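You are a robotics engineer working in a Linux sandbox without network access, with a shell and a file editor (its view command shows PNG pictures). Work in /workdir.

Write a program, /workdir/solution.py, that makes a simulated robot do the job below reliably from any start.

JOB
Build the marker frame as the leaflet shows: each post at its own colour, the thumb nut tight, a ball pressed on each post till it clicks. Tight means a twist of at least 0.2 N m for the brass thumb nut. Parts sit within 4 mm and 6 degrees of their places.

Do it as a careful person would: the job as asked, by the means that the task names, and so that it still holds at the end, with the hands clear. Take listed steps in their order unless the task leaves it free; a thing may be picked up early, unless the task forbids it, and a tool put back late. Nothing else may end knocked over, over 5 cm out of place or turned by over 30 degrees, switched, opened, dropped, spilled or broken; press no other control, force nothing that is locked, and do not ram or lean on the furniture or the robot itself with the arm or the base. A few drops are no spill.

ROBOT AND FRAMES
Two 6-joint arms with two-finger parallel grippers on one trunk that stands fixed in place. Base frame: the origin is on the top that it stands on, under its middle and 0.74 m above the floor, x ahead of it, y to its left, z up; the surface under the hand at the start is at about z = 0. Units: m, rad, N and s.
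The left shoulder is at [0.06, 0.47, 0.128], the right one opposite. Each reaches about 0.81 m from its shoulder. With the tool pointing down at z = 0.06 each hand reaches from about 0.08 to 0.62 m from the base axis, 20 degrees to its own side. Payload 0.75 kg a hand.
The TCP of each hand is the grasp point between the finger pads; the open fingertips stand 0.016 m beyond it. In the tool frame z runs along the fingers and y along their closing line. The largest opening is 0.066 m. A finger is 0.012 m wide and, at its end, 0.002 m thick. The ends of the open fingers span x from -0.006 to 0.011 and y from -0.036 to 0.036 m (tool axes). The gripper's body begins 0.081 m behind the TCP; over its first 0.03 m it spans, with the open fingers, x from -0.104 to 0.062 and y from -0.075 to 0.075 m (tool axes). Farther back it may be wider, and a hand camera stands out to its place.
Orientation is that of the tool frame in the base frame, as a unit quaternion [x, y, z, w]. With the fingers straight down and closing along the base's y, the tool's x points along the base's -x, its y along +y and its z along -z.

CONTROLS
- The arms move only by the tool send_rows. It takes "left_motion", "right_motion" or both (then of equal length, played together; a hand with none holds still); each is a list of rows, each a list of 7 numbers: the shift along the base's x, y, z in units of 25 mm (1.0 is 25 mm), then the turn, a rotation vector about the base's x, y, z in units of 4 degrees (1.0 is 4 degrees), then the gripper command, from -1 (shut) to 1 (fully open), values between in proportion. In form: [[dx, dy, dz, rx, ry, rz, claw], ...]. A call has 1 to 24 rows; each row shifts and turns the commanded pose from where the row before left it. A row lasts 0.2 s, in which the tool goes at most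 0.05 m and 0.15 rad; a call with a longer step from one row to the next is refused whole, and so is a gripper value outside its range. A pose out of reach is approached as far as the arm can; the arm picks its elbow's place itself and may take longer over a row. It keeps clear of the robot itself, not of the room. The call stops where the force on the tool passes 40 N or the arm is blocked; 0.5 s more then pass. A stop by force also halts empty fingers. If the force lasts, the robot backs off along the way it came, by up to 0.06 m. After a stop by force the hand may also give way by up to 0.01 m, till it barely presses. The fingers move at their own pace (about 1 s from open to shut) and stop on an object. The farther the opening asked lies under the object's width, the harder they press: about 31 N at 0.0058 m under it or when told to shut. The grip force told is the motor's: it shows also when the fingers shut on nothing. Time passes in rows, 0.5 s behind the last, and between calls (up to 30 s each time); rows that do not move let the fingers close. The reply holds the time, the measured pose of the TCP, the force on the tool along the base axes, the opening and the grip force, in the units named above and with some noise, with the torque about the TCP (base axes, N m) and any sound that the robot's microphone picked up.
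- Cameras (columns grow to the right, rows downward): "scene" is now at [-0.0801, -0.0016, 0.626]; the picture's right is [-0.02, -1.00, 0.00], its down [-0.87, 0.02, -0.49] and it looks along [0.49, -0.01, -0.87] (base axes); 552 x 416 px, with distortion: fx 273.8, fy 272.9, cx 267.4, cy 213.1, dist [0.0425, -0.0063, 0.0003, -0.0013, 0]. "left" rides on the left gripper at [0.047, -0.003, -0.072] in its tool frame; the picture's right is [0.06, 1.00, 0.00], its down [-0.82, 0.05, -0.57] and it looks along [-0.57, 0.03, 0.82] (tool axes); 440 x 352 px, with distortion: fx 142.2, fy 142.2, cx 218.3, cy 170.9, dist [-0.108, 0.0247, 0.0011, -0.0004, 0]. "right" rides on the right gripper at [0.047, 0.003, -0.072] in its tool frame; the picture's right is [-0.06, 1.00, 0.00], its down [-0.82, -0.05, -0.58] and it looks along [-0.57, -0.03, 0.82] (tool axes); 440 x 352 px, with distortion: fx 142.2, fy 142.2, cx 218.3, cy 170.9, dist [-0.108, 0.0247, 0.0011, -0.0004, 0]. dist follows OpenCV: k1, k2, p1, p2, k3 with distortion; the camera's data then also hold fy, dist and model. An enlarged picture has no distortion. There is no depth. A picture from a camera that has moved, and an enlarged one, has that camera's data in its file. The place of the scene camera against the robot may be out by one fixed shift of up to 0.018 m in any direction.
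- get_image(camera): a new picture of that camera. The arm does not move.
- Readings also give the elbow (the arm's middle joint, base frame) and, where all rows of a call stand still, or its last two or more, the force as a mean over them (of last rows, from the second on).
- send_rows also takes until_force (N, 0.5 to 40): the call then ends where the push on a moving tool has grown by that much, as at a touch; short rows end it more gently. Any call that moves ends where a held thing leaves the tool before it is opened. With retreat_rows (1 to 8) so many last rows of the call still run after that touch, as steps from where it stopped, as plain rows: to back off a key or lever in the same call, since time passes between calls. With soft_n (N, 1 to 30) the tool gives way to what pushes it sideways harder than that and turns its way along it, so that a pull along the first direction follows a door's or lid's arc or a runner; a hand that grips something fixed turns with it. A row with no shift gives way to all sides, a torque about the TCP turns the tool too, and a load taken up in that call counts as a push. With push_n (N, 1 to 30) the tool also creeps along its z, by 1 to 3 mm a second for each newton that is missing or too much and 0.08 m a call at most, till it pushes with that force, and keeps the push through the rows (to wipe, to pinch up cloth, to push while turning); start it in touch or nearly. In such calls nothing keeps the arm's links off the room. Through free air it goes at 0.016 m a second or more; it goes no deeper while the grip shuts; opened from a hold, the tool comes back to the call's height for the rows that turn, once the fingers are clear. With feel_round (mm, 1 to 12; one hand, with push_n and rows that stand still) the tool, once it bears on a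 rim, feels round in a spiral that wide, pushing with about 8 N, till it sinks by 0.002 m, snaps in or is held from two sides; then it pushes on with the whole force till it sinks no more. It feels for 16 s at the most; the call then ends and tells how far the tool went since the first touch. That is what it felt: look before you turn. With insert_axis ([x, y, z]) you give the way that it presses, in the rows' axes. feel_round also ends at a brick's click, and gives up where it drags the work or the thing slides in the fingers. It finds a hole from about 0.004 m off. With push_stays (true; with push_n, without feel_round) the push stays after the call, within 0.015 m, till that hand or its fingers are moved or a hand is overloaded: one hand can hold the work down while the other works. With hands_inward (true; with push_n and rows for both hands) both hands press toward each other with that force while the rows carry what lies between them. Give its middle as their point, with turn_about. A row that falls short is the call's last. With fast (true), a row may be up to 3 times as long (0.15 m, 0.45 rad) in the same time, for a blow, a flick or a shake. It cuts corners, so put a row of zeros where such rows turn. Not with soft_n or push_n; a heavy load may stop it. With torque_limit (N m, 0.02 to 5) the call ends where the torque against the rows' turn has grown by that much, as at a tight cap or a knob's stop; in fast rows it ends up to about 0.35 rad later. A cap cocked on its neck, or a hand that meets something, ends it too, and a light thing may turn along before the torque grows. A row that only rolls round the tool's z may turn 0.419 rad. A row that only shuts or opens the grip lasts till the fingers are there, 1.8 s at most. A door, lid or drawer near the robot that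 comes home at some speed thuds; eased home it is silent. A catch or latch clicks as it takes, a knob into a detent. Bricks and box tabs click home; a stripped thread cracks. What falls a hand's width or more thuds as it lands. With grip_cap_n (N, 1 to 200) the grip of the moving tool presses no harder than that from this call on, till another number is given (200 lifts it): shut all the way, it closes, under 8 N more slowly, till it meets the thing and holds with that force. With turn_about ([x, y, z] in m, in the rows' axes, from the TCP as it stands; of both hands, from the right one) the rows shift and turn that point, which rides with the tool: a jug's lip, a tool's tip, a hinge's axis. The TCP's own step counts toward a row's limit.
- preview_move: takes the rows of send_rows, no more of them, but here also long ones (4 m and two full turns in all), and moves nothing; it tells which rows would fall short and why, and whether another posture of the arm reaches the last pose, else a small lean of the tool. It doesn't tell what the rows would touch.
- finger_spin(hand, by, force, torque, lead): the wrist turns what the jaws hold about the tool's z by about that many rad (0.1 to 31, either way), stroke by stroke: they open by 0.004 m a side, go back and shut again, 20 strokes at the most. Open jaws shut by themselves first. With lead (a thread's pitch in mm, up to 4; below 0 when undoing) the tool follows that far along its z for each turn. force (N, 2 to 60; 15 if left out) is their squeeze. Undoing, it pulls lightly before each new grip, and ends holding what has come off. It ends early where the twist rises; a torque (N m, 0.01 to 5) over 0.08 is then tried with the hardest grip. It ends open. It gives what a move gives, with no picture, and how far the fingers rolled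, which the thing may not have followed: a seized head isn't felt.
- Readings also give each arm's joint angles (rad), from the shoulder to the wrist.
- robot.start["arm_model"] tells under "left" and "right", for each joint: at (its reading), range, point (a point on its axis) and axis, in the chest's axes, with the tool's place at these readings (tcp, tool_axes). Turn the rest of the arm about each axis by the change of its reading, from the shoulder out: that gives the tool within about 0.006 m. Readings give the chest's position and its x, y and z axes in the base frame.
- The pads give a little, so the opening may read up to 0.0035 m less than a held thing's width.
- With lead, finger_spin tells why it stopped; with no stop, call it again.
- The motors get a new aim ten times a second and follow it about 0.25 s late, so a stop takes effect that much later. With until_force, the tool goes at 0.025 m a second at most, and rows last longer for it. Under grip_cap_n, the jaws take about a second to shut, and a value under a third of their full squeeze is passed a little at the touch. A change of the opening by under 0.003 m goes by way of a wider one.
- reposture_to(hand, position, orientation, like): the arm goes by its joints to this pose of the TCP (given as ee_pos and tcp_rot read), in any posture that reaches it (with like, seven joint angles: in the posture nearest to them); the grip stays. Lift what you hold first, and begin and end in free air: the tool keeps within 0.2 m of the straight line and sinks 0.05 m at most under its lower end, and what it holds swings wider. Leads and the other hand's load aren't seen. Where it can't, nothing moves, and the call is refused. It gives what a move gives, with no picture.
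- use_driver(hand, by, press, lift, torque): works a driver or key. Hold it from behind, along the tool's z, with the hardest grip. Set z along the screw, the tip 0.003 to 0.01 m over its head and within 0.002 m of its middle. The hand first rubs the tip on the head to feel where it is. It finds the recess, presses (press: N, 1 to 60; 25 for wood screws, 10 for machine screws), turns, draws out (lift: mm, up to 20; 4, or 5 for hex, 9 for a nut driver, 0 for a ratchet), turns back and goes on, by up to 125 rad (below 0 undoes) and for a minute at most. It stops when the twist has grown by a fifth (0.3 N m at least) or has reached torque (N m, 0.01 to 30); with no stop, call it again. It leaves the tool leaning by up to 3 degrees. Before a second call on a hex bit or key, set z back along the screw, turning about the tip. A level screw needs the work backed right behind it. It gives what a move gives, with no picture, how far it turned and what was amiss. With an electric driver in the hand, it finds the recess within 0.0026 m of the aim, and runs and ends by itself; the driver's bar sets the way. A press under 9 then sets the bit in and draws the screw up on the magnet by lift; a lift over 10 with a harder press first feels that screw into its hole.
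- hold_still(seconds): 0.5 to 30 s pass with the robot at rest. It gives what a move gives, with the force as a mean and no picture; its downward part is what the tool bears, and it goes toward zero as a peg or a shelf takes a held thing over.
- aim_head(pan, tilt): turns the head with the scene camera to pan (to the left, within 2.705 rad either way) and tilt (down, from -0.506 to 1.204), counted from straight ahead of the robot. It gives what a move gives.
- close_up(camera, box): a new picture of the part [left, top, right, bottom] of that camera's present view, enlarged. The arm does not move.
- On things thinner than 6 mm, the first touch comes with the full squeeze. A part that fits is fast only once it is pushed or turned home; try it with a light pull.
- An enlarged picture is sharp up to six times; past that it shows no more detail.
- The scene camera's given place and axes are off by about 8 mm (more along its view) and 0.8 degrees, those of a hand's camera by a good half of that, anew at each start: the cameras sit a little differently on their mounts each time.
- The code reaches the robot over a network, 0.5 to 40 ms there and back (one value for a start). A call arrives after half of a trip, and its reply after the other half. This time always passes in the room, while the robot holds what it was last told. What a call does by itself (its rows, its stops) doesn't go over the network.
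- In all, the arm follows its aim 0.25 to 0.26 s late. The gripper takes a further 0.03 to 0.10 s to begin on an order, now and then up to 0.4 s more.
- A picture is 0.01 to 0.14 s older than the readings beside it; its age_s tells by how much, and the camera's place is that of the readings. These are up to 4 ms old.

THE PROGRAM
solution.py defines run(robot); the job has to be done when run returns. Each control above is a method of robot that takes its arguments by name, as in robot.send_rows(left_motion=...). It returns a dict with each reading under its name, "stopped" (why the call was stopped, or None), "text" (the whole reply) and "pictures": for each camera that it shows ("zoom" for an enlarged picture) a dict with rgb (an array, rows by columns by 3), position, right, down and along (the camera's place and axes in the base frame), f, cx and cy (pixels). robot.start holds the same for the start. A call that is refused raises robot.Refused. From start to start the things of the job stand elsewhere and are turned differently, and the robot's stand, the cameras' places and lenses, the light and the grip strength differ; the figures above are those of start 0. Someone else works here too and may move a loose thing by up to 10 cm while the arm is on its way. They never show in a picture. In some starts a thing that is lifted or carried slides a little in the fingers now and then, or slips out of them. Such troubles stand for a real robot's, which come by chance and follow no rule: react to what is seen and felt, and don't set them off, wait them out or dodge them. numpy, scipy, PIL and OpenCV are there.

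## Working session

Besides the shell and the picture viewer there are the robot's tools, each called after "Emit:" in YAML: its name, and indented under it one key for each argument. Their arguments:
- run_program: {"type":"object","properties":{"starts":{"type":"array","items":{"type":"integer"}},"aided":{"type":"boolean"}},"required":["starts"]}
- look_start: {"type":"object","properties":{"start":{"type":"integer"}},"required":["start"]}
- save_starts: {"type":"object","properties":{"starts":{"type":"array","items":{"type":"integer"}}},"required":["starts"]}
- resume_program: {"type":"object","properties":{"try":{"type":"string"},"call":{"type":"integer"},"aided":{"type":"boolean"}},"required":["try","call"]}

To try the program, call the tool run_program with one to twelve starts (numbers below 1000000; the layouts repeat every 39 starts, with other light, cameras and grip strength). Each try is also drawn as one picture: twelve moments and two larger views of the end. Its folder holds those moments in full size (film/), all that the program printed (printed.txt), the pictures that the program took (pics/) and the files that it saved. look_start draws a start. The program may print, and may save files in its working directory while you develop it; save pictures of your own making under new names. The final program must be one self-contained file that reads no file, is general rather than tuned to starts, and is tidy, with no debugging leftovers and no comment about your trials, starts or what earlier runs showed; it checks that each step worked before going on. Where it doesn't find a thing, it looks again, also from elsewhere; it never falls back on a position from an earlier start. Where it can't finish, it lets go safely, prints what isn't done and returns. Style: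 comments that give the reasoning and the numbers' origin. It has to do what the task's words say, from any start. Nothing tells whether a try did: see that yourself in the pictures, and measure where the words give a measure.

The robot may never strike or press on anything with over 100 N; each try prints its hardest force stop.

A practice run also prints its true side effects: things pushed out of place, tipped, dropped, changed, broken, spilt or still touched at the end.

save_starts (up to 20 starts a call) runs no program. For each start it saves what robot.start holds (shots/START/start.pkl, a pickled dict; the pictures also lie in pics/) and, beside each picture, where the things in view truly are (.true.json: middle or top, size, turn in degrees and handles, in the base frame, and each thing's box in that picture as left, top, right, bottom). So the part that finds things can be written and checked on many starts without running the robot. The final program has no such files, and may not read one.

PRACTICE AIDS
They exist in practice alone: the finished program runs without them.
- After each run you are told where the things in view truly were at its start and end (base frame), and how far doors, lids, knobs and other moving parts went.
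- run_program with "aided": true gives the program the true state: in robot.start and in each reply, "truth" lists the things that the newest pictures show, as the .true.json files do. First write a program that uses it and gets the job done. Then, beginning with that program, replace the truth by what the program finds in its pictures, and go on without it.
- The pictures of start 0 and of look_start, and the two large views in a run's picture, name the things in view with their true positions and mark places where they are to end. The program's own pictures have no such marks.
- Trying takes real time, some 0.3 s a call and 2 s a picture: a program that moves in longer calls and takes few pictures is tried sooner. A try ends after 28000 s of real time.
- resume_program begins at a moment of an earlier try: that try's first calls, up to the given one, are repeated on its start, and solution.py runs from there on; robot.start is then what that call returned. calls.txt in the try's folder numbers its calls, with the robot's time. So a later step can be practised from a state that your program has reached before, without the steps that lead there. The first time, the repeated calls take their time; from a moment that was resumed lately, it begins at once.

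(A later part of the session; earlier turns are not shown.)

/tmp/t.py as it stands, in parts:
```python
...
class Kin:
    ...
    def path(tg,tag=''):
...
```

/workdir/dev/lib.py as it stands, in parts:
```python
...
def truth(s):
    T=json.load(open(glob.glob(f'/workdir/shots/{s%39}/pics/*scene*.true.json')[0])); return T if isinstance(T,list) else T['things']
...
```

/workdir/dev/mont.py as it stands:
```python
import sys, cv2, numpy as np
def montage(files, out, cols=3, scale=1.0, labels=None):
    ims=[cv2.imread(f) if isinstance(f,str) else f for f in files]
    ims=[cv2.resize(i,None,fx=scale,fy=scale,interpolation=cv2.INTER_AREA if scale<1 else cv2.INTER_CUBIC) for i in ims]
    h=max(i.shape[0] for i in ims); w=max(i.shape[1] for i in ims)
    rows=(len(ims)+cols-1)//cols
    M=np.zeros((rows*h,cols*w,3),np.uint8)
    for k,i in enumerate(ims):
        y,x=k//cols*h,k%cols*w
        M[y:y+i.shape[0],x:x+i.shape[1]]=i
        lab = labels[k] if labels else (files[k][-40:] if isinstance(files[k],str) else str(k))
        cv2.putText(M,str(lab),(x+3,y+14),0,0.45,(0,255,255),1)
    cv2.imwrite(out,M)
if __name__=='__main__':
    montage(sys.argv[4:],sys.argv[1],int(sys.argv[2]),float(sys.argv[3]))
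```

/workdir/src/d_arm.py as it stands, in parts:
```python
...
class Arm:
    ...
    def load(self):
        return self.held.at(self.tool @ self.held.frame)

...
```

```bash
cd /workdir && cat src/e_planning.py src/f_calibration.py
```

```text
# ------------------------------------------------------------------- planning

def cloud(x, y, z, step):
    """Points that fill a box given in mm."""
    ticks = [np.linspace(a, b, int(np.ceil(abs(b - a) / step)) + 1) for a, b in (x, y, z)]
    return np.array(list(itertools.product(*ticks))) * MM


@functools.cache
def hand_cloud(opening):
    """Points on the hand in the tool's frame. The body's spans are those of its data sheet."""
    half, points = opening / 2 / MM, []
    for z in np.arange(16, -81, -6):
        front, back, thick = (np.interp(z, (-50, -16, 16), sizes)
                              for sizes in ((26, 14.5, 8.3), (-26, -13.4, -1.7), (22, 16.5, 2)))
        points += [cloud((back, front), (side * half, side * (half + thick)), (z, z), 9)
                   for side in (1, -1)]
    return np.vstack([*points,
                      cloud((32, 62), (-15, 15), (-68, -81), 10),  # camera
                      cloud((-35, 35), (-75, 75), (-81, -111), 12),  # rail
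                      cloud((-104, 62), (-30, 30), (-81, -111), 12),  # bracket
                      cloud((-45, 45), (-45, 45), (-111, -240), 30)])  # motor and wrist


class Relief:
    """The height of whatever stands on the table, as a map of 2 mm cells.

    The hand always comes and goes vertically, so a pose that clears the map
    can also be approached and left.
    """
    CELL, CORNER, SHAPE = 2 * MM, np.array([-0.2, -0.9]), (450, 900)

    def __init__(self, things, clutter):
        heights = clutter.copy()
        for thing in things:
            cells = np.array(self.cells(thing.bounds(2)))
            window = tuple(slice(low, high + 1) for low, high in zip(cells.min(1), cells.max(1)))
            ground = self.ground(window)
            eye = np.array([*thing.place[:2], 100.0])  # so far up that the rays are vertical
            tops = eye[2] - thing.hit(eye, unit(ground.reshape(-1, 3) - eye))
            heights[window] = np.maximum(heights[window], tops.reshape(ground.shape[:2]))
        self.bare, self.tight, self.roomy = heights, grown(heights, 1), grown(heights, 6)

    @classmethod
    def ground(cls, window=np.s_[:450, :900]):
        flat = np.moveaxis(np.mgrid[window], 0, -1) * cls.CELL + cls.CORNER
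        return np.dstack([flat, np.zeros(flat.shape[:2])])

    @classmethod
    def cells(cls, points):
        cells = np.rint((points[..., :2] - cls.CORNER) / cls.CELL).astype(int)
        return tuple(np.moveaxis(np.clip(cells, 0, np.array(cls.SHAPE) - 1), -1, 0))

    def clearance(self, points):
        """The least height of the points over the map, and over all within 12 mm of them."""
        cells = self.cells(points)
        return (points[:, 2] - self.tight[cells]).min(), (points[:, 2] - self.roomy[cells]).min()

    def crowding(self, points):
        """A cost for the hand's points being near things; infinite if they touch any."""
        cells = self.cells(points)
        if np.any(points[:, 2] < self.tight[cells]):
            return np.inf
        return 0.3 * np.sqrt(np.sum(points[:, 2] < self.roomy[cells] + 10 * MM))


def grown(image, cells):
    return cv2.dilate(image, cv2.getStructuringElement(cv2.MORPH_ELLIPSE, (2 * cells + 1,) * 2))


def strain(arm, tool):
    """A cost for a pose near the arm's limits or its singular postures; infinite beyond them."""
    joints = arm.inverse(tool) - arm.offsets
    low = np.maximum(arm.limits[:, 0] + 0.1, [-2.2, -1.2, 0.45, -1.9, 0.35, -3])
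    high = np.minimum(arm.limits[:, 1] - 0.1, [2.2, 1.2, 2.8, 1.9, 3, 3])
    room = np.minimum(joints - low, high - joints)
    if room.min() < 0:
        return np.inf
    return np.sum(ramp(room, 0.4, 0) ** 2) * 2 + 0.5 * joints[3] ** 2 + 0.03 * joints[5] ** 2


def sweep(arm, start, end):
    """Joint angles between two postures, at most 30 mm and 0.1 rad of the tool apart."""
    tools = [arm.forward(joints) for joints in np.linspace(start, end, 9)]
    steps = np.array([gap(a, b) for a, b in zip(tools, tools[1:])])
    count = int(8 * max(norm(steps[:, :3]).max() / (30 * MM), norm(steps[:, 3:]).max() / 0.1)) + 1
    return np.linspace(start, end, count + 1)[1:]


def raised(arm, tool, height):
    """The pose lifted to a height, and drawn toward the shoulder if that is out of reach."""
    tool = shifted(tool, EZ * max(height - tool[2, 3], 0))
    wrist = tool[:3, 3] - arm.hand * tool[:3, 2] - arm.shoulder
    most = np.sqrt(max((0.983 * (arm.upper + arm.fore)) ** 2 - wrist[2] ** 2, 0.01))
    return shifted(tool, -unit(wrist * [1, 1, 0]) * max(norm(wrist[:2]) - most, 0))


def tucked(arm, waist):
    """The posture with the hand 0.25 m out and 0.25 m up, above everything on the table."""
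    return arm.inverse(pointing_down(arm.shoulder * [1, 1, 0] + 0.25 * (heading(waist) + EZ), waist))


def travel(arm, goal, relief):
    """Up, across and down to a pose, no higher than it takes to pass 20 mm over everything."""
    points = hand_cloud(max(arm.jaws, arm.width))
    if arm.held:
        points = np.vstack([points, arm.held.bounds(8), arm.held.place])
    start = arm.tool
    for height in np.arange(max(start[2, 3], goal[2, 3]), 0.26, 15 * MM).tolist() + [None]:
        first, last = (raised(arm, end, height or 0.22) for end in (start, goal))
        stops = [arm.inverse(first), arm.inverse(last)]
        # A wide swing at full reach would pass over what stands beside the job.
        if height is None or stops[0][0] * stops[1][0] < 0:
            stops[1:1] = [tucked(arm, stop[0]) for stop in stops]
        across = np.vstack([sweep(arm, a, b) for a, b in zip(stops, stops[1:])])
        fine = np.vstack([np.linspace(a, b, 4) for a, b in zip([stops[0], *across], across)])
        if min(relief.clearance(apply(arm.forward(joints), points))[1] for joints in fine) > 20 * MM:
            break
    reply = arm.follow(np.vstack([arm.line(start, first, 20), across, arm.line(last, goal, 20)]))
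    arm.rebase()
    if not reply["stopped"] and norm(gap(arm.tool, goal)[:3]) > 4 * MM:
        reply = arm.home_in(goal, 3)
    return reply


def park(arm, relief):
    """Swings the arm out to its own side, clear of the job and of the head's view."""
    goal = arm.forward(tucked(arm, np.sign(arm.shoulder[1]) * 1.1))
    if norm(gap(arm.tool, goal)) > 0.1:
        travel(arm, goal, relief)


# For each kind: the width across the jaws and the spots in its frame at which
# it may be pinched (mm), and the lean that gives the camera the best sight of it.
GRIPS = {"level": (24, [(0, 0, 14), (0, 0, 9)], 10),
         "ball": (25, [(0, 0, 0)], 20),
         "nut": (26, [(0, 0, 9), (0, 0, 6)], 0),
         "bar": (24, [(19, 0, 8)], 5),  # at its centre of weight
         **{paint: (10, [(0, 0, 32)], 10) for paint in POST_LENGTHS}}
YAWS = np.arange(-180, 180, 15) * DEG
LEANS = np.array([-45, -38, -25, -12, 0, 12, 22, 32, 42, 50]) * DEG
JAW_ROOM = 14 * MM  # by so much the jaws are wider than a thing while they come and go
PAD = np.array([2.5, 0, 10.5]) * MM  # the spot between the pads that a thing is pinched at


def grasps(arm, thing, relief):
    """The ways for an arm to take a thing, cheapest first: (cost, the thing in the tool's frame)."""
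    width, spots, _ = GRIPS[thing.kind]
    hand, found = hand_cloud(width * MM + JAW_ROOM), []
    for (rank, spot), yaw, lean in itertools.product(enumerate(spots), YAWS, LEANS):
        turn = pointing_down(thing.place, yaw, lean)[:3, :3]
        if thing.kind == "bar":
            closing = thing.frame[:3, 1] * np.sign(turn[:, 1] @ thing.frame[:3, 1])
        else:
            closing = unit(turn[:, 1] - (turn[:, 1] @ thing.axis) * thing.axis)
        if closing @ turn[:, 1] < np.cos(12 * DEG):
            continue
        turn = rot(swing(turn[:, 1], closing)) @ turn
        pad = PAD * EZ if thing.kind == "nut" and not lean else PAD  # on the wrist's axis
        tool = pose(apply(thing.frame, np.multiply(spot, MM)) - turn @ pad, turn)
        cost = strain(arm, tool) + strain(arm, shifted(tool, 30 * MM * EZ))
        if cost < np.inf:
            # A thin or low thing is pinched a little above its spot, to spare the table.
            rise = np.clip(1.5 * MM - relief.clearance(apply(tool, hand))[0], 0, 4 * MM)
            tool = shifted(tool, rise * EZ)
            cost += relief.crowding(apply(tool, hand)) + 2 * rank + 0.5 * rise / MM + lean ** 2
            found.append((cost, thing.at(inv(tool) @ thing.frame)))
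    return sorted((way for way in found if way[0] < np.inf), key=lambda way: way[0])


def placement(arm, held, goal, relief, spins=YAWS):
    """The best (cost, goal) for a held thing, among spins of the goal about the vertical."""
    hand, best = hand_cloud(GRIPS[held.kind][0] * MM + JAW_ROOM), (np.inf, goal)
    for spin in spins:
        frame = turned(goal, spin * EZ, goal[:3, 3])
        tool = frame @ inv(held.frame)
        cost = strain(arm, tool) + strain(arm, shifted(tool, 30 * MM * EZ))
        if cost < best[0]:
            cost += relief.crowding(apply(tool, hand))
            best = min(best, (cost, frame), key=lambda way: way[0])
    return best


# ---------------------------------------------------------------- calibration

def find_mount(arm):
    """Where the camera sits on the hand, from how it sees the fingertips."""
    view = arm.look(apply(arm.tool, CUBE * [25, 52, 20] * MM))
    view.frame, view.riders = arm.told_mount, []
    hand = fingers(arm.width)
    for reach, step in ((18, 2), (3, 0.75)):
        _, hand = seek(view, hand, reach, step, axes=view.frame[:3, :3].T)
    fit = Fit([view], [hand], doubts(1.5, 1.5, 0.4, 0.4))
    if fit.support > 0.5:
        arm.mount = inv(fit.frame) @ arm.told_mount
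    return fit.support > 0.5


def viewpoints(arm, target):
    """Four different postures from which the hand points at a target, 0.2 m or more up."""
    way = (target - arm.shoulder) * [1, 1, 0]
    ahead, far = unit(way), min(norm(way) - 0.06, 0.52)
    for reach, aside, height, spin in ((np.clip(far - 0.2, 0.22, 0.4), 0, 0.26, 0),
                                       (far, 0.09, 0.2, 50), (far, -0.09, 0.2, -50),
                                       (far - 0.04, 0, 0.19, 0)):
        place = arm.shoulder * [1, 1, 0] + reach * ahead + aside * np.cross(EZ, ahead) + height * EZ
        tool = pointing_down(place, np.arctan2(way[1], way[0]) - spin * DEG)
        yield turned(tool, 0.85 * swing(-EZ, unit(target - place)), place)


def calibrate(sightings, mounts, plate):
    """Finds the joint offsets, camera mounts and plate pose that explain all sightings.

    A sighting is (arm, read joints, the plate's pose in the camera's frame). The
    plate lies flat on the table, which ties down the heights and the tilts.
    """
    arms = list(mounts)
    # How far each unknown may be off: the plate's x, y and heading as the head
    # saw it, then per arm six joints and the mount as the fingertips gave it.
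    scale = np.r_[12 * MM, 12 * MM, DEG, np.tile(np.r_[[2 * DEG] * 6, doubts(0.3, 0.3, 0.4, 0.4)], len(arms))]

    def misfit(state):
        shift, spin, rest = np.split(state * scale, [2, 3])
        frame = nudged(plate.frame, np.r_[shift, 0, 0, 0, spin])
        for arm, (offsets, mount) in zip(arms, rest.reshape(-1, 2, 6)):
            arm.offsets, arm.mount = offsets, nudged(pose(), mount) @ mounts[arm]
        misses = [gap(frame, arm.forward(joints + arm.offsets) @ arm.mount @ seen)
                  for arm, joints, seen in sightings]
        return np.r_[state, np.ravel(misses / doubts(0.5, 0.5, 0.2, 0.15))], frame

    state = least_squares(lambda state: misfit(state)[0], np.zeros(len(scale)), loss="soft_l1", f_scale=3).x
    return plate.at(misfit(state)[1])
```

```bash
cd /workdir && cat dev/lib.py dev/t_common.py dev/t2.py dev/t4.py
```

```text
import glob,pickle,sys,time
for _f in sorted(glob.glob('/workdir/src/[a-y]*.py')): exec(compile(open(_f).read(),_f,'exec'))
np.set_printoptions(precision=2,suppress=True,linewidth=200)
from mont import montage
def draw(view,things,others=(),scale=2,im=None):
    if im is None: im=cv2.resize(np.uint8(np.clip(view.rgb[:,:,::-1],0,255)),None,fx=scale,fy=scale,interpolation=cv2.INTER_CUBIC)
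    for t in things:
        o=Outline(view,t,[x for x in [*things,*others] if x is not t])
        if not len(o.points): continue
        o.search(4); off,w=o.match(np.zeros(len(o.points)),1.0)
        for p,a,b in zip(o.pixels,off,w):
            cv2.circle(im,tuple(np.int32(np.round(((p+.5)*scale-.5)*16))),16,(0,255,0) if b>.08 and abs(a)<1.2 else (255,0,255),-1,cv2.LINE_AA,4)
    return im
def refine(groups,build,P,free,doubt=doubts(5,5,5,5),iters=5,sig=1.0,others=None,reach=4,verbose=True):
    """groups: list of [views, frame]; joint refinement of size parameters."""
    P=dict(P)
    for it in range(iters):
        H=np.eye(len(free))/sig**2; b=np.zeros(len(free)); ss=[];sup=[]
        S0=build(P); Sd=[build({**P,k:P[k]+1e-4}) for k in free]
        for g in groups:
            for v in g[0]:
                if not hasattr(v,'m0'): v.m0=v.middle.copy()
                v.middle=v.m0+[P.get('ox',0),P.get('oy',0)]
            oth=g[2] if len(g)>2 else ()
            f=Fit(g[0],Thing('x',S0,g[1]),doubt,oth); g[1]=f.thing.frame; sup.append(f.support)
            A=[];B=[];r=[];W=[]
            for v in g[0]:
                o=Outline(v,Thing('x',S0,g[1]),oth); od=[Outline(v,Thing('x',S,g[1]),oth) for S in Sd]
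                if not len(o.points) or any(len(d.points)!=len(o.points) for d in od): continue
                o.search(reach); off,w=o.match(np.zeros(len(o.points)),reach/2.5 if it<2 else .8)
                J=np.array([np.sum((d.pixels-o.pixels)*o.normals,1)/1e-4 for d in od]).T
                for i,k in enumerate(('ox','oy')):
                    if k in free: J[:,free.index(k)]=o.normals[:,i]
                A.append(o.slopes(g[1][:3,3])*doubt);B.append(J);r.append(off);W.append(w)
            if not A: continue
            A,B,r,W=np.vstack(A),np.vstack(B),np.concatenate(r),np.concatenate(W)
            Ai=np.linalg.inv((A.T*W)@A+np.eye(6)); C=(B.T*W)@A
            H+=(B.T*W)@B-C@Ai@C.T; b+=(B.T*W)@r-C@Ai@((A.T*W)@r); ss.append(np.sqrt((W*r*r).sum()/W.sum()))
        for k,d in zip(free,np.linalg.solve(H,b)): P[k]+=d
    print('rms %.3f support %.2f min %.2f'%(np.mean(ss),np.mean(sup),np.min(sup)),' '.join('%s=%.2f(%.2f)'%(k,P[k],s*.4) for k,s in zip(free,np.sqrt(np.diag(np.linalg.inv(H))))))
    return P

import json
def loadpic(f):
    p=json.load(open(f[:-4]+'.json')); p['rgb']=cv2.imread(f)[:,:,::-1].copy(); return p
def truth(s):
    T=json.load(open(glob.glob(f'/workdir/shots/{s%39}/pics/*scene*.true.json')[0])); return T if isinstance(T,list) else T['things']
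U=doubts(1,1,1,1)
import pickle,time,base64,zlib
np.set_printoptions(precision=2,suppress=True,linewidth=200)
U=doubts(1,1,1,1)
NAMES={'bubble level':'level','long red post':'red','marker ball':'ball','brass thumb nut':'nut','cross bar':'bar','medium blue post':'blue','short yellow post':'yellow','marker plate':'plate'}
MID={'level':9,'red':46,'blue':36,'yellow':26,'ball':-2.5,'nut':7,'bar':15,'plate':55}
def truth(T):
    out=[]
    for t in T:
        if t['name'] not in NAMES: continue
        k=NAMES[t['name']]; R=rot(EZ*t['yaw']*DEG)
        out.append(part(k,pose(t['centre']-R@(MID[k]*MM*EZ+(k=='bar')*.0187*EX),R))); out[-1].tilt=t['tilt']
    return out
NPIC=[0]
def show(view,things,tag=''):
    im=cv2.resize(np.uint8(np.clip(view.rgb[:,:,::-1],0,255)),None,fx=2,fy=2,interpolation=cv2.INTER_CUBIC)
    o=Outline(view,things)
    if len(o.points):
        o.search(4); off,w=o.match(np.zeros(len(o.points)),1.0)
        for p,a,b in zip(o.pixels,off,w):
            cv2.circle(im,tuple(np.int32(np.round(((p+.5)*2-.5)*16))),20,(0,255,0) if b>.08 and abs(a)<1.2 else (255,0,255),-1,cv2.LINE_AA,4)
    NPIC[0]+=1; cv2.imwrite('o%03d_%s.jpg'%(NPIC[0],tag),im)
def say(arm,tag,r):
    known=('time','left_','right_','left joints','right joints','chest','head')
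    print('   ',tag,'t',r['time'],'w',r[arm.side+'_gripper_width'],'F',r[arm.side+'_ft_force'],[l for l in r['text'].split('\n') if not l.startswith(known)])
def pick(arm,thing,held,relief,others):
    w=GRIPS[thing.kind][0]*MM
    arm.jaws=w+JAW_ROOM
    grasp=lambda: thing.frame@inv(held.frame)
    clear=thing.bounds()[:,2].max()-apply(grasp(),hand_cloud(arm.jaws))[:,2].min()
    travel(arm,shifted(grasp(),EZ*(clear+.02)),relief)
    views=[]
    for k,h in enumerate((max(clear-.03,.008),0,None)):
        v=arm.look(thing.bounds(15)); views.append(v)
        if not k: _,thing=seek(v,thing,14,2,others)
        f=Fit(views[-2:],[thing],doubts(3,3,2,2 if thing.kind=='bar' else .01),others)
        print('  see',thing.kind,'%.2f'%f.support,f.count,gap(thing.frame,f.frame)/U,f.frame[:3,3]*1000); thing=thing.at(f.frame); show(v,[thing],'pick')
        if h is not None: arm.home_in(shifted(grasp(),EZ*h),1)
    print('  off',gap(arm.tool,grasp())/U)
    arm.held=thing.at(inv(arm.tool)@thing.frame)
    say(arm,'close',arm.grip(0))
    say(arm,'lift',arm.glide(shifted(arm.tool,EZ*.03),pace=6))
    inhand(arm,arm.look(arm.load.bounds(8)))
def inhand(arm,v):
    f=Fit([v],[arm.load],doubts(1.5,1.5,4,2 if arm.held.kind=='bar' else .01),axes=arm.load.frame[:3,:3]); H=inv(arm.tool)@f.frame
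    print('  held %.2f'%f.support,f.count,gap(arm.held.frame,H)/U,apply(H,np.array(GRIPS[arm.held.kind][1][0])*MM)*1000); arm.held=arm.held.at(H); show(v,[arm.load],'held')
def servo(arm,site,local,clear,relief,post=None):
    goal=site[0].frame@local
    if arm.held.kind!='bar': c,goal=placement(arm,arm.held,goal,relief)
    travel(arm,shifted(goal,EZ*(clear+.02))@inv(arm.held.frame),relief)
    for h in (clear+.004,clear+.002,None):
        wide=arm.look(site[0].bounds()); close=arm.look(np.vstack([arm.load.bounds(3),goal[:3,3]+EZ*clear+CUBE*.02]))
        inhand(arm,close)
        f=Fit([wide,close],site,doubts(2,2,1,1),[arm.load]); print('  site %.2f'%f.support,f.count,gap(site[0].frame,f.frame)/U)
        site=[t.at(f.motion@t.frame) for t in site]; goal=site[0].frame@local
        if post is not None:
            f=Fit([wide,close],[site[post]],doubts(.3,.3,1.5,.01),[arm.load,*site[:post],*site[post+1:]]); print('  post %.2f'%f.support,gap(site[post].frame,f.frame)/U); goal=f.motion@goal
        show(wide,site+[arm.load],'site')
        if arm.held.kind!='bar': goal=pose(goal[:3,3],rot(swing(arm.load.axis,goal[:3,2]))@arm.load.frame[:3,:3])
        print('  err',gap(goal,arm.load.frame)/U)
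        if h is not None: print('   t',arm.home_in(shifted(goal,goal[:3,2]*h)@inv(arm.held.frame),.7)['time'])
    show(close,site+[arm.load],'site')
    return goal,site
def choose(arm,thing,goal,relief):
    best=None
    for c,held in grasps(arm,thing,relief)[:60]:
        lean=np.arcsin(-held.axis[0]); 
        if thing.kind=='nut' and abs(lean)>.05: continue
        c+=placement(arm,held,goal,relief,[0] if thing.kind=='bar' else YAWS)[0]+4*(lean-GRIPS[thing.kind][2]*DEG)**2
        if best is None or c<best[0]: best=c,held,lean
    print(thing.kind,'cost %.2f lean %.0f'%(best[0],best[2]/DEG)); return best[1]
def run(robot):
    arms=[Arm(robot,s) for s in ('left','right')]
    things=truth(robot.start['truth']); plate=things[0]
    clutter=np.zeros(Relief.SHAPE,np.float32); relief=Relief(things,clutter)
    park(arms[0],relief)
    S=[];mounts={}; p0=plate
    for a in arms[::-1]:
        for i,T in enumerate(viewpoints(a,plate.place+.03*EZ)):
            r=travel(a,T,relief)
            if not i: print('mount',find_mount(a),gap(a.told_mount,a.mount)/U); mounts[a]=a.mount
            v=a.look(plate.bounds(25 if i==0 else 0))
            m,g=seek(v,plate,48,4); f=Fit([v],[g],doubts(4,12,3,3)); f=Fit([v],[g.at(f.frame)],doubts(4,8,3,3))
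            if f.support>.5: S.append((a,a.joints,inv(v.frame)@f.frame)); plate=calibrate(S,mounts,p0)
        if a is arms[1]: park(a,relief)
    pickle.dump(({a.side:(a.offsets,a.mount) for a in arms},plate.frame),open('cal.pkl','wb'))
    M=plate.frame@inv(things[0].frame); things=[t.at(M@t.frame) for t in things]; site=[things.pop(0)]
    rack=Thing('rack',[box('light',(-90,90),(-65,65),(0,18))],M@pose([.236,.246,0],rot(EZ*-74*DEG)))
    L,R=arms
    def job(arm,kind,local,clear,post=None,n=0):
        nonlocal site
        th=[t for t in things if t.kind==kind][n]; things.remove(th)
        relief=Relief(things+site+[rack],clutter)
        held=choose(arm,th,site[0].frame@local,relief)
        pick(arm,th,held,Relief(things+site+[rack,th],clutter),things+site+[rack])
        goal,s=servo(arm,site,local,clear,relief,post)
        def rep(tag,r): say(arm,tag,r); print('      at',gap(goal,arm.load.frame)/U)
        def push(n,rows=8): rep('push%d'%n,arm.send([np.zeros(6)]*rows,push_n=n,insert_axis=[0,0,-1])); arm.rebase()
        if kind=='nut':
            rep('down',arm.glide(shifted(goal,EZ*(clear-.004))@inv(arm.held.frame),pace=2)); push(2)
            inhand(arm,arm.look(arm.load.bounds(15)))
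            for k in range(5):
                r=arm.read(robot.finger_spin(hand=arm.side,by=25,lead=1.0,torque=.3)); rep('spin',r)
                show(arm.look(arm.load.bounds(25)),[arm.load],'spin')
                print([(t['name'],t['centre'],t['yaw']) for t in robot.get_image(camera=arm.side)['truth'] if t['name'] in ('marker plate','brass thumb nut')])
                if r['stopped']: break
            return
        rep('down',arm.glide(shifted(goal,EZ*(clear-.005))@inv(arm.held.frame),pace=2))
        if kind=='bar': rep('down',arm.glide(shifted(goal,EZ*(.008))@inv(arm.held.frame),pace=3))
        rep('down',arm.glide(shifted(goal,EZ*(-.001))@inv(arm.held.frame),pace=3))
        push(8); push(1,10)
        if kind in ('red','level'):
            for k in range(3): rep('pull',arm.glide(shifted(goal,EZ*.002*(k+1))@inv(arm.held.frame),pace=3)); print([(t['name'],t['centre'],t['tilt']) for t in robot.get_image(camera=arm.side)['truth'] if norm(np.array(t['centre'])-site[0].place)<.15])
            push(8); push(1,10)
        inhand(arm,arm.look(arm.load.bounds(10)))
        rep('open',arm.grip(arm.width+JAW_ROOM)); th=arm.load; arm.held=None
        arm.glide(shifted(arm.tool,EZ*.03),pace=6)
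        v=arm.look(th.bounds(25)); f=Fit([v],s,doubts(2,2,1,1),[th]); g=Fit([v],[th],doubts(2,2,3,.01),s); show(v,[th.at(g.frame)]+[t.at(f.motion@t.frame) for t in s],'done')
        print('  final',(inv(f.frame@local)@g.frame)[:3,2:].T*[[1/DEG],[1000]])
        print([(t['name'],t['centre'],t['tilt']) for t in robot.get_image(camera=arm.side)['truth'] if norm(np.array(t['centre'])-site[0].place)<.15])
        site=site+[th.at(site[0].frame@local)]
    job(L,'level',pose([.062,0,.014]),.0047)
    job(L,'red',pose([-.075,.048,.014]),.018)
    park(L,Relief(things+site,clutter))
    job(R,'ball',pose([-.075,.048,.014+.085+.0175]),.007,2,0)
    job(R,'bar',pose([0,0,.084]),.025)
    job(R,'nut',pose([0,0,.096]),.013)
def pick(arm,thing,held,relief,others):
    w=GRIPS[thing.kind][0]*MM
    arm.jaws=w+JAW_ROOM
    grasp=lambda: thing.frame@inv(held.frame)
    clear=thing.bounds()[:,2].max()-apply(grasp(),hand_cloud(arm.jaws))[:,2].min()
    travel(arm,shifted(grasp(),EZ*(clear+.02)),relief)
    views=[]
    for k,h in enumerate((max(clear-.03,.008),0,None)):
        v=arm.look(thing.bounds(15)); views.append(v)
        if not k: _,thing=seek(v,thing,14,2,others)
        f=Fit(views[-2:],[thing],doubts(3,3,2,2 if thing.kind=='bar' else .01),others)
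        print('  see',thing.kind,'%.2f'%f.support,f.count,gap(thing.frame,f.frame)/U,f.frame[:3,3]*1000); thing=thing.at(f.frame); show(v,[thing],'pick')
        if h is not None: arm.home_in(shifted(grasp(),EZ*h),1)
    print('  off',gap(arm.tool,grasp())/U)
    arm.held=thing.at(inv(arm.tool)@thing.frame)
    say(arm,'close',arm.grip(0))
    say(arm,'lift',arm.glide(shifted(arm.tool,EZ*.03),pace=6))
    inhand(arm,arm.look(arm.load.bounds(8)))
def inhand(arm,v):
    f=Fit([v],[arm.load],doubts(1.5,1.5,4,2 if arm.held.kind=='bar' else .01),axes=arm.load.frame[:3,:3]); H=inv(arm.tool)@f.frame
    print('  held %.2f'%f.support,f.count,gap(arm.held.frame,H)/U,apply(H,np.array(GRIPS[arm.held.kind][1][0])*MM)*1000); arm.held=arm.held.at(H); show(v,[arm.load],'held')
def servo(arm,site,local,clear,relief,post=None):
    goal=site[0].frame@local
    if arm.held.kind!='bar': c,goal=placement(arm,arm.held,goal,relief)
    travel(arm,shifted(goal,EZ*(clear+.02))@inv(arm.held.frame),relief)
    for h in (clear+.004,clear+.002,None):
        wide=arm.look(site[0].bounds()); close=arm.look(np.vstack([arm.load.bounds(3),goal[:3,3]+EZ*clear+CUBE*.02]))
        inhand(arm,close)
        f=Fit([wide,close],site,doubts(2,2,1,1),[arm.load]); print('  site %.2f'%f.support,f.count,gap(site[0].frame,f.frame)/U)
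        site=[t.at(f.motion@t.frame) for t in site]; goal=site[0].frame@local
        if post is not None:
            f=Fit([wide,close],[site[post]],doubts(.3,.3,1.5,.01),[arm.load,*site[:post],*site[post+1:]]); print('  post %.2f'%f.support,gap(site[post].frame,f.frame)/U); goal=f.motion@goal
        show(wide,site+[arm.load],'site')
        if arm.held.kind!='bar': goal=pose(goal[:3,3],rot(swing(arm.load.axis,goal[:3,2]))@arm.load.frame[:3,:3])
        print('  err',gap(goal,arm.load.frame)/U)
        if h is not None: print('   t',arm.home_in(shifted(goal,goal[:3,2]*h)@inv(arm.held.frame),.7)['time'])
    show(close,site+[arm.load],'site')
    return goal,site
def choose(arm,thing,goal,relief):
    best=None
    for c,held in grasps(arm,thing,relief)[:60]:
        lean=np.arcsin(-held.axis[0]); 
        if thing.kind=='nut' and abs(lean)>.05: continue
        c+=placement(arm,held,goal,relief,[0] if thing.kind=='bar' else YAWS)[0]+4*(lean-GRIPS[thing.kind][2]*DEG)**2
        if best is None or c<best[0]: best=c,held,lean
    print(thing.kind,'cost %.2f lean %.0f'%(best[0],best[2]/DEG)); return best[1]
def run(robot):
    arms=[Arm(robot,s) for s in ('left','right')]
    things=truth(robot.start['truth']); plate=things[0]
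    clutter=np.zeros(Relief.SHAPE,np.float32); relief=Relief(things,clutter)
    park(arms[0],relief)
    S=[];mounts={}; p0=plate
    for a in arms[1:]:
        for i,T in enumerate(viewpoints(a,plate.place+.03*EZ)):
            r=travel(a,T,relief)
            if not i: print('mount',find_mount(a),gap(a.told_mount,a.mount)/U); mounts[a]=a.mount
            v=a.look(plate.bounds(25 if i==0 else 0))
            m,g=seek(v,plate,48,4); f=Fit([v],[g],doubts(4,12,3,3)); f=Fit([v],[g.at(f.frame)],doubts(4,8,3,3))
            if f.support>.5: S.append((a,a.joints,inv(v.frame)@f.frame)); plate=calibrate(S,mounts,p0)
    pickle.dump(({a.side:(a.offsets,a.mount) for a in arms},plate.frame),open('cal.pkl','wb'))
    M=plate.frame@inv(things[0].frame); things=[t.at(M@t.frame) for t in things]; site=[things.pop(0)]
    rack=Thing('rack',[box('light',(-90,90),(-65,65),(0,18))],M@pose([.236,.246,0],rot(EZ*-74*DEG)))
    L,R=arms
    def job(arm,kind,local,clear,post=None,n=0):
        nonlocal site
        th=[t for t in things if t.kind==kind][n]; things.remove(th)
        relief=Relief(things+site+[rack],clutter)
        held=choose(arm,th,site[0].frame@local,relief)
        pick(arm,th,held,Relief(things+site+[rack,th],clutter),things+site+[rack])
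        goal,s=servo(arm,site,local,clear,relief,post)
        def rep(tag,r): say(arm,tag,r); print('      at',gap(goal,arm.load.frame)/U)
        def push(n,rows=8): rep('push%d'%n,arm.send([np.zeros(6)]*rows,push_n=n,insert_axis=[0,0,-1])); arm.rebase()
        if kind=='nut':
            def tr(): print([(t['name'],t['centre'],t['yaw'],t['tilt']) for t in robot.get_image(camera=arm.side)['truth'] if t['name'] in ('marker plate','brass thumb nut')],arm.joints[5])
            rep('down',arm.glide(shifted(goal,EZ*.004)@inv(arm.held.frame),pace=2)); tr()
            if site[0].place[0]<XS:
                for k in range(14):
                    n=int((2.7-arm.joints[5])/.4)
                    r=arm.send([np.r_[0,0,0,arm.forward(arm.aim)[:3,2]*.4]]*n,torque_limit=.12); rep('roll',r); print(r[arm.side+'_wrist_torque']); tr()
                    stop=r['stopped']
                    arm.grip(.034)
                    n=int((arm.joints[5]+(0 if stop else 2.7))/.4)
                    if n>0: arm.send([np.r_[0,0,0,arm.forward(arm.aim)[:3,2]*-.4]]*n)
                    show(arm.look(arm.load.bounds(25)),[arm.load],'spin')
                    rep('shut',arm.grip(0))
                    if stop: break
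            for k in range(4):
                r=arm.read(robot.finger_spin(hand=arm.side,by=25,lead=1.0,torque=.35)); rep('spin',r)
                show(arm.look(arm.load.bounds(25)),[arm.load],'spin'); tr()
                if r['stopped']: break
            print(r['text'])
            return
        rep('down',arm.glide(shifted(goal,EZ*(clear-.005))@inv(arm.held.frame),pace=2))
        if kind=='bar': rep('down',arm.glide(shifted(goal,EZ*(.008))@inv(arm.held.frame),pace=3))
        rep('down',arm.glide(shifted(goal,EZ*(-.001))@inv(arm.held.frame),pace=3))
        push(8); push(1,10)
        if kind in ('red','level'):
            for k in range(3): rep('pull',arm.glide(shifted(goal,EZ*.002*(k+1))@inv(arm.held.frame),pace=3)); print([(t['name'],t['centre'],t['tilt']) for t in robot.get_image(camera=arm.side)['truth'] if norm(np.array(t['centre'])-site[0].place)<.15])
            push(8); push(1,10)
        inhand(arm,arm.look(arm.load.bounds(10)))
        rep('open',arm.grip(arm.width+JAW_ROOM)); th=arm.load; arm.held=None
        arm.glide(shifted(arm.tool,EZ*.03),pace=6)
        v=arm.look(th.bounds(25)); f=Fit([v],s,doubts(2,2,1,1),[th]); g=Fit([v],[th],doubts(2,2,3,.01),s); show(v,[th.at(g.frame)]+[t.at(f.motion@t.frame) for t in s],'done')
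        print('  final',(inv(f.frame@local)@g.frame)[:3,2:].T*[[1/DEG],[1000]])
        print([(t['name'],t['centre'],t['tilt']) for t in robot.get_image(camera=arm.side)['truth'] if norm(np.array(t['centre'])-site[0].place)<.15])
        site=site+[th.at(site[0].frame@local)]
    job(R,'bar',pose([0,0,.084]),.025)
    job(R,'nut',pose([0,0,.096]),.013)
```

```bash
cd /workdir && ls runs runs/005_start2 runs/005_start2/pics | head -80; cat shots/0/pics/*scene*.true.json | head -c 3000; cat dev/t1.py | head -60; cat dev/mont.py
```

```text
runs:
003_start0
004_start0
005_start14
005_start19
005_start2
005_start24
006_start0
007_start0
008_start0
008_start24
009_start0
010_start0
010_start1
010_start2
011_start0
012_start30
012_start7

runs/005_start2:
calls.txt
film
film.png
log.pkl
pics
printed.txt
solution.py

runs/005_start2/pics:
000_left.json
000_left.png
000_right.json
000_right.png
000_scene.json
000_scene.png
004_scene.json
004_scene.png
005_zoom.json
005_zoom.png
006_zoom.json
006_zoom.png
007_zoom.json
007_zoom.png
008_zoom.json
008_zoom.png
009_zoom.json
009_zoom.png
010_zoom.json
010_zoom.png
011_zoom.json
011_zoom.png
012_zoom.json
012_zoom.png
013_zoom.json
013_zoom.png
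014_zoom.json
014_zoom.png
015_zoom.json
015_zoom.png
016_zoom.json
016_zoom.png
017_zoom.json
017_zoom.png
018_zoom.json
018_zoom.png
019_zoom.json
019_zoom.png
020_zoom.json
020_zoom.png
021_zoom.json
021_zoom.png
022_zoom.json
022_zoom.png
023_zoom.json
023_zoom.png
026_left.json
026_left.png
027_zoom.json
027_zoom.png
029_left.json
{"time_s": 0.0, "things": [{"name": "marker plate", "centre": [0.311, 0.036, 0.055], "size": [0.19, 0.136, 0.109], "yaw": -5.0, "tilt": 0, "foot_top_z": [0.0, 0.109], "box": [213, 167, 273, 235]}, {"name": "bubble level", "centre": [0.412, 0.227, 0.009], "size": [0.024, 0.024, 0.018], "yaw": 167.0, "tilt": 0, "foot_top_z": [0.0, 0.018], "box": [170, 165, 181, 175]}, {"name": "cross bar", "centre": [0.394, -0.27, 0.015], "size": [0.179, 0.024, 0.03], "yaw": 84.0, "tilt": 0, "foot_top_z": [0.0, 0.03], "box": [322, 161, 391, 178]}, {"name": "medium blue post", "centre": [0.188, 0.253, 0.04], "size": [0.01, 0.01, 0.072], "yaw": -74.0, "tilt": 0, "foot_top_z": [0.004, 0.076], "box": [140, 233, 154, 247]}, {"name": "short yellow post", "centre": [0.175, 0.296, 0.03], "size": [0.01, 0.01, 0.052], "yaw": -74.0, "tilt": 0, "foot_top_z": [0.004, 0.056], "box": [122, 242, 134, 252]}, {"name": "long red post", "centre": [0.287, 0.234, 0.05], "size": [0.01, 0.01, 0.092], "yaw": -74.0, "tilt": 0, "foot_top_z": [0.004, 0.096], "box": [153, 190, 168, 210]}, {"name": "medium blue post", "centre": [0.274, 0.277, 0.04], "size": [0.01, 0.01, 0.072], "yaw": -74.0, "tilt": 0, "foot_top_z": [0.004, 0.076], "box": [136, 199, 150, 215]}, {"name": "short yellow post", "centre": [0.2, 0.209, 0.03], "size": [0.01, 0.01, 0.052], "yaw": -74.0, "tilt": 0, "foot_top_z": [0.004, 0.056], "box": [164, 231, 174, 241]}, {"name": "long red post", "centre": [0.262, 0.321, 0.05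], "size": [0.01, 0.01, 0.092], "yaw": -74.0, "tilt": 0, "foot_top_z": [0.004, 0.096], "box": [111, 200, 131, 220]}, {"name": "brass thumb nut", "centre": [0.242, -0.372, 0.007], "size": [0.026, 0.026, 0.014], "yaw": -90.0, "tilt": 0, "foot_top_z": [0.0, 0.014], "box": [403, 212, 415, 224]}, {"name": "marker ball", "centre": [0.102, -0.083, 0.015], "size": [0.025, 0.025, 0.03], "yaw": 171.0, "tilt": 0, "foot_top_z": [0.0, 0.03], "box": [292, 269, 303, 281]}, {"name": "marker ball", "centre": [0.133, -0.221, 0.015], "size": [0.025, 0.025, 0.03], "yaw": -135.0, "tilt": 0, "foot_top_z": [0.0, 0.03], "box": [351, 255, 363, 265]}, {"name": "marker ball", "centre": [0.223, -0.296, 0.025], "size": [0.025, 0.025, 0.03], "yaw": -156.0, "tilt": 0, "foot_top_z": [0.01, 0.04], "box": [376, 217, 388, 228]}, {"name": "marker ball", "centre": [0.198, -0.071, 0.015], "size": [0.025, 0.025, 0.03], "yaw": -87.0, "tilt": 0, "foot_top_z": [0.0, 0.03], "box": [283, 231, 294, 241]}, {"name": "marker ball", "centre": [0.272, -0.226, 0.025], "size": [0.025, 0.025, 0.03], "yaw": -113.0, "tilt": 0, "foot_top_z": [0.01, 0.04], "box": [344, 200, 354, 212]}, {"name": "marker ball", "centre": [0.28, -0.309, 0.025], "size": [0.025, 0.025, 0.03], "yaw": 69.0, "tilt": 0, "foot_top_z": [0.01, 0.04], "box": [376, 197, 388, 207]}]}import pickle,time
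np.set_printoptions(precision=2,suppress=True,linewidth=200)
U=doubts(1,1,1,1)
NAMES={'bubble level':'level','long red post':'red','marker ball':'ball','brass thumb nut':'nut','cross bar':'bar','medium blue post':'blue','short yellow post':'yellow','marker plate':'plate'}
MID={'level':9,'red':46,'blue':36,'yellow':26,'ball':-2.5,'nut':7,'bar':15,'plate':55}
def truth(T):
    out=[]
    for t in T:
        k=NAMES[t['name']]; R=rot(EZ*t['yaw']*DEG)
        out.append(part(k,pose(t['centre']-R@(MID[k]*MM*EZ+(k=='bar')*.0187*EX),R))); out[-1].tilt=t['tilt']
    return out
def run(robot):
    log=[]
    arms=[Arm(robot,s) for s in ('left','right')]
    things=truth(robot.start['truth']); plate=things[0]
    clutter=np.zeros(Relief.SHAPE,np.float32); relief=Relief(things,clutter)
    for a in arms: park(a,relief)
    S=[];mounts={}; p0=plate
    for a in arms[::-1]:
        for i,T in enumerate(viewpoints(a,plate.place+.03*EZ)):
            r=travel(a,T,relief); T0=a.tool
            if not i: print('mount',find_mount(a),gap(a.told_mount,a.mount)/U); mounts[a]=a.mount
            v=a.look(plate.bounds(25 if i==0 else 0)); print('miss',gap(T,T0)/U,'creep',gap(T0,a.tool)/U,r['stopped'],r['time'],'%.2f'%strain(a,T))
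            t=time.time()
            m,g=seek(v,plate,48,4); f=Fit([v],[g],doubts(4,12,3,3)); f=Fit([v],[g.at(f.frame)],doubts(4,8,3,3))
            print('  merit %.1f sup %.2f n %d'%(m,f.support,f.count),gap(plate.frame,f.frame)/U)
            log.append((v,f.frame))
            if f.support>.5: S.append((a,a.joints,inv(v.frame)@f.frame)); plate=calibrate(S,mounts,p0)
        if a is arms[1]: park(a,relief)
    for a,j,seen in S: print(gap(plate.frame,a.forward(j+a.offsets)@a.mount@seen)/U)
    for a in arms: print(a.offsets/DEG,gap(mounts[a],a.mount)/U)
    print(gap(p0.frame,plate.frame)/U)
    pickle.dump([(v.rgb.astype(np.uint8),v.frame,v.focal,v.middle,F) for v,F in log],open('views.pkl','wb'))
    pickle.dump(({a.side:(a.offsets,a.mount) for a in arms},plate.frame),open('cal.pkl','wb'))
import sys, cv2, numpy as np
def montage(files, out, cols=3, scale=1.0, labels=None):
    ims=[cv2.imread(f) if isinstance(f,str) else f for f in files]
    ims=[cv2.resize(i,None,fx=scale,fy=scale,interpolation=cv2.INTER_AREA if scale<1 else cv2.INTER_CUBIC) for i in ims]
    h=max(i.shape[0] for i in ims); w=max(i.shape[1] for i in ims)
    rows=(len(ims)+cols-1)//cols
    M=np.zeros((rows*h,cols*w,3),np.uint8)
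    for k,i in enumerate(ims):
        y,x=k//cols*h,k%cols*w
        M[y:y+i.shape[0],x:x+i.shape[1]]=i
        lab = labels[k] if labels else (files[k][-40:] if isinstance(files[k],str) else str(k))
        cv2.putText(M,str(lab),(x+3,y+14),0,0.45,(0,255,255),1)
    cv2.imwrite(out,M)
if __name__=='__main__':
    montage(sys.argv[4:],sys.argv[1],int(sys.argv[2]),float(sys.argv[3]))
```

View /workdir/start0/pics/000_scene.png

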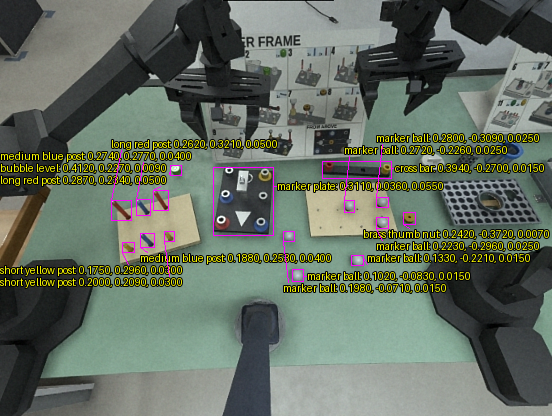

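```bash
cd /workdir && cat runs/005_start2/pics/004_scene.json; echo; cat runs/005_start2/pics/005_zoom.json; echo; cat runs/005_start2/pics/006_zoom.json; echo; sed -n 1,12p runs/005_start2/calls.txt | cut -c1-200; cat > /tmp/e.py <<'E'
import sys; sys.path.insert(0,'/workdir/dev')
from lib import *
lo=np.full(2,9.);hi=-lo
for s in range(39):
    for t in truth(s):
        if t['name'] in ('bubble level','long red post','marker ball','brass thumb nut','cross bar','medium blue post','short yellow post'):
            lo=np.minimum(lo,t['centre'][:2]);hi=np.maximum(hi,t['centre'][:2])
    p=pickle.load(open(f'/workdir/shots/{s}/start.pkl','rb'))
    if s%4==0: print(s,p['head pan, tilt'],p['pictures']['scene']['position'],p['pictures']['scene']['f'],p['pictures']['scene']['rgb'].shape,p['pictures']['left']['f'],p['left_ee_pos'],p['right_ee_pos'])
print(lo,hi)
E
python3 /tmp/e.py; grep -n "roll\|^\[-\?0" runs/012_start7/printed.txt | cut -c1-220 | tail -12
```

```text
{"position": [-0.086, 0.0049, 0.6214], "right": [0.0659, -0.9978, 0.0], "down": [-0.8976, -0.0593, -0.4367], "along": [0.4358, 0.0288, -0.8996], "f": 253.5, "cx": 267.4, "cy": 213.1, "fy": 252.7, "dist": [0.0425, -0.0063, 0.0003, -0.0013, 0], "model": "radial", "age_s": 0.023}
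{"position": [-0.086, 0.0049, 0.6214], "right": [0.0659, -0.9978, 0.0], "down": [-0.8976, -0.0593, -0.4367], "along": [0.4358, 0.0288, -0.8996], "f": 645.0, "cx": 661.9, "cy": 310.6, "age_s": 0.043}
{"position": [-0.086, 0.0049, 0.6214], "right": [0.0659, -0.9978, 0.0], "down": [-0.8976, -0.0593, -0.4367], "along": [0.4358, 0.0288, -0.8996], "f": 641.3, "cx": 254.2, "cy": 310.2, "age_s": 0.03}
1 4.3 s send_rows
2 5.4 s aim_head
3 5.4 s get_image
4 5.4 s close_up
5 5.4 s close_up
6 5.5 s close_up
7 5.5 s close_up
8 5.5 s close_up
9 5.5 s close_up
10 5.5 s close_up
11 5.6 s close_up
12 5.6 s close_up
0 [-0.019, 1.058] [-0.08 -0.    0.63] 273.8 (416, 552, 3) 142.2 [0.2847, 0.0423, 0.2634] [0.336, -0.2474, 0.2651]
4 [-0.042, 0.984] [-0.07 -0.    0.63] 249.4 (416, 552, 3) 142.2 [0.3166, 0.157, 0.2644] [0.3184, -0.151, 0.2644]
8 [0.014, 1.119] [-0.09  0.    0.62] 225.2 (416, 552, 3) 142.2 [0.287, 0.0341, 0.2622] [0.301, -0.1846, 0.2633]
12 [0.66, 1.136] [-0.1   0.04  0.62] 208.3 (416, 552, 3) 142.2 [0.2516, 0.3891, 0.3339] [0.3007, -0.4698, 0.3252]
16 [0.091, 1.073] [-0.08  0.01  0.62] 272.8 (416, 552, 3) 142.2 [0.342, 0.2391, 0.2645] [0.2868, -0.0332, 0.263]
20 [0.099, 1.105] [-0.08  0.01  0.62] 226.5 (416, 552, 3) 142.2 [0.3214, 0.1458, 0.2638] [0.3227, -0.1411, 0.264]
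24 [0.4, 1.141] [-0.09  0.03  0.62] 269.8 (416, 552, 3) 142.2 [0.3107, 0.4297, 0.3184] [0.3007, -0.4701, 0.3251]
28 [0.052, 1.098] [-0.08  0.    0.62] 239.4 (416, 552, 3) 142.2 [0.3393, 0.0962, 0.2629] [0.2918, -0.1989, 0.2647]
32 [0.042, 1.077] [-0.08  0.    0.62] 262.0 (416, 552, 3) 142.2 [0.3497, 0.2803, 0.265] [0.3008, -0.4697, 0.3252]
36 [-0.007, 1.086] [-0.08 -0.    0.62] 205.4 (416, 552, 3) 142.2 [0.3393, 0.0964, 0.2623] [0.3083, -0.1724, 0.2999]
[ 0.01 -0.42] [0.44 0.59]
59:    spin t 196.0 w 0.0394 F [-0.1, -0.5, 0.2] ['stops so far: 2, the hardest at 47 N', 'fingers rolled: 9.268', 'strokes: 8']
62:    spin t 256.9 w 0.0359 F [-0.4, 2.8, 0.6] ['stops so far: 2, the hardest at 47 N', 'fingers rolled: 4.904', 'strokes: 5', 'stopped: the grip shut on nothing']
88:fingers rolled: 4.904
```

```bash
cd /workdir && cat dev/m1.py; ls view
```

```text
from lib import *
ims=[]
R=Thing('r',[Cylinder('light',50,0,30),box('dark',(-32,32),(-32,32),(30,80)),Cylinder('dark',25,80,300),Cylinder('dark',110,0,20,(60,470)),Cylinder('dark',60,20,150,(60,470))],pose())
for s,f in ((30,'../runs/012_start30/pics/007_zoom.png'),(7,'../runs/012_start7/pics/008_zoom.png')):
    v=View(loadpic(f)); t=truth(s)[0]; P=part('plate',pose([*t['centre'][:2],0],rot(EZ*t['yaw']*DEG)))
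    g=locate(v,[P.at(nudged(P.frame,U*[0,0,z,0,0,a])) for z in(-20,0,20) for a in (-4,0,4)],60,5,doubts(5,12,3,3)); g=Fit([v],g.thing,doubts(5,12,3,3)); print(g.support)
    v.frame=P.frame@inv(g.thing.frame)@v.frame; ims.append(draw(v,[R,P]))
montage(ims,'../view/a.png',2,.85)
for s in (2,14,19,24):
    S,log=pickle.load(open(f'/workdir/runs/005_start{s}/log.pkl','rb')); t=truth(s)[0]; P=part('plate',pose([*t['centre'][:2],0],rot(EZ*t['yaw']*DEG)))
    pic=lambda tag:[e[3] for e in log if e[0]=='pic' and e[1]==tag]
    v=View(pic('marker plate')[0]); g=locate(v,[P],40,4,doubts(5,12,2,2)); g=Fit([v],g.thing,doubts(5,12,3,3)); C=P.frame@inv(g.thing.frame)
    G=np.dstack([*np.mgrid[-50:550,-500:700]*MM,np.full((600,1200),.014)]); top=np.zeros((600,1200,3),np.float32)
    for p in pic('tile'):
        v=View(p); v.frame=C@v.frame; px=v.project(G); m=v.inside(px); top[m]=v.sample(px)[m]
    h=cv2.cvtColor(top,cv2.COLOR_RGB2HSV); m=np.uint8((abs(h[...,0]-40)<18)&(h[...,1]>.15)&(h[...,1]<.45)&(h[...,2]>110))
    for c in cv2.findContours(cv2.morphologyEx(m,cv2.MORPH_OPEN,np.ones((5,5))),cv2.RETR_EXTERNAL,cv2.CHAIN_APPROX_NONE)[0]:
        if cv2.contourArea(c)>8000: print(s,np.round(np.hstack(cv2.minAreaRect(c)),1))
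    if s==24: cv2.imwrite('../view/b.png',top[::-1,::-1,::-1])
a.png
b.png
```

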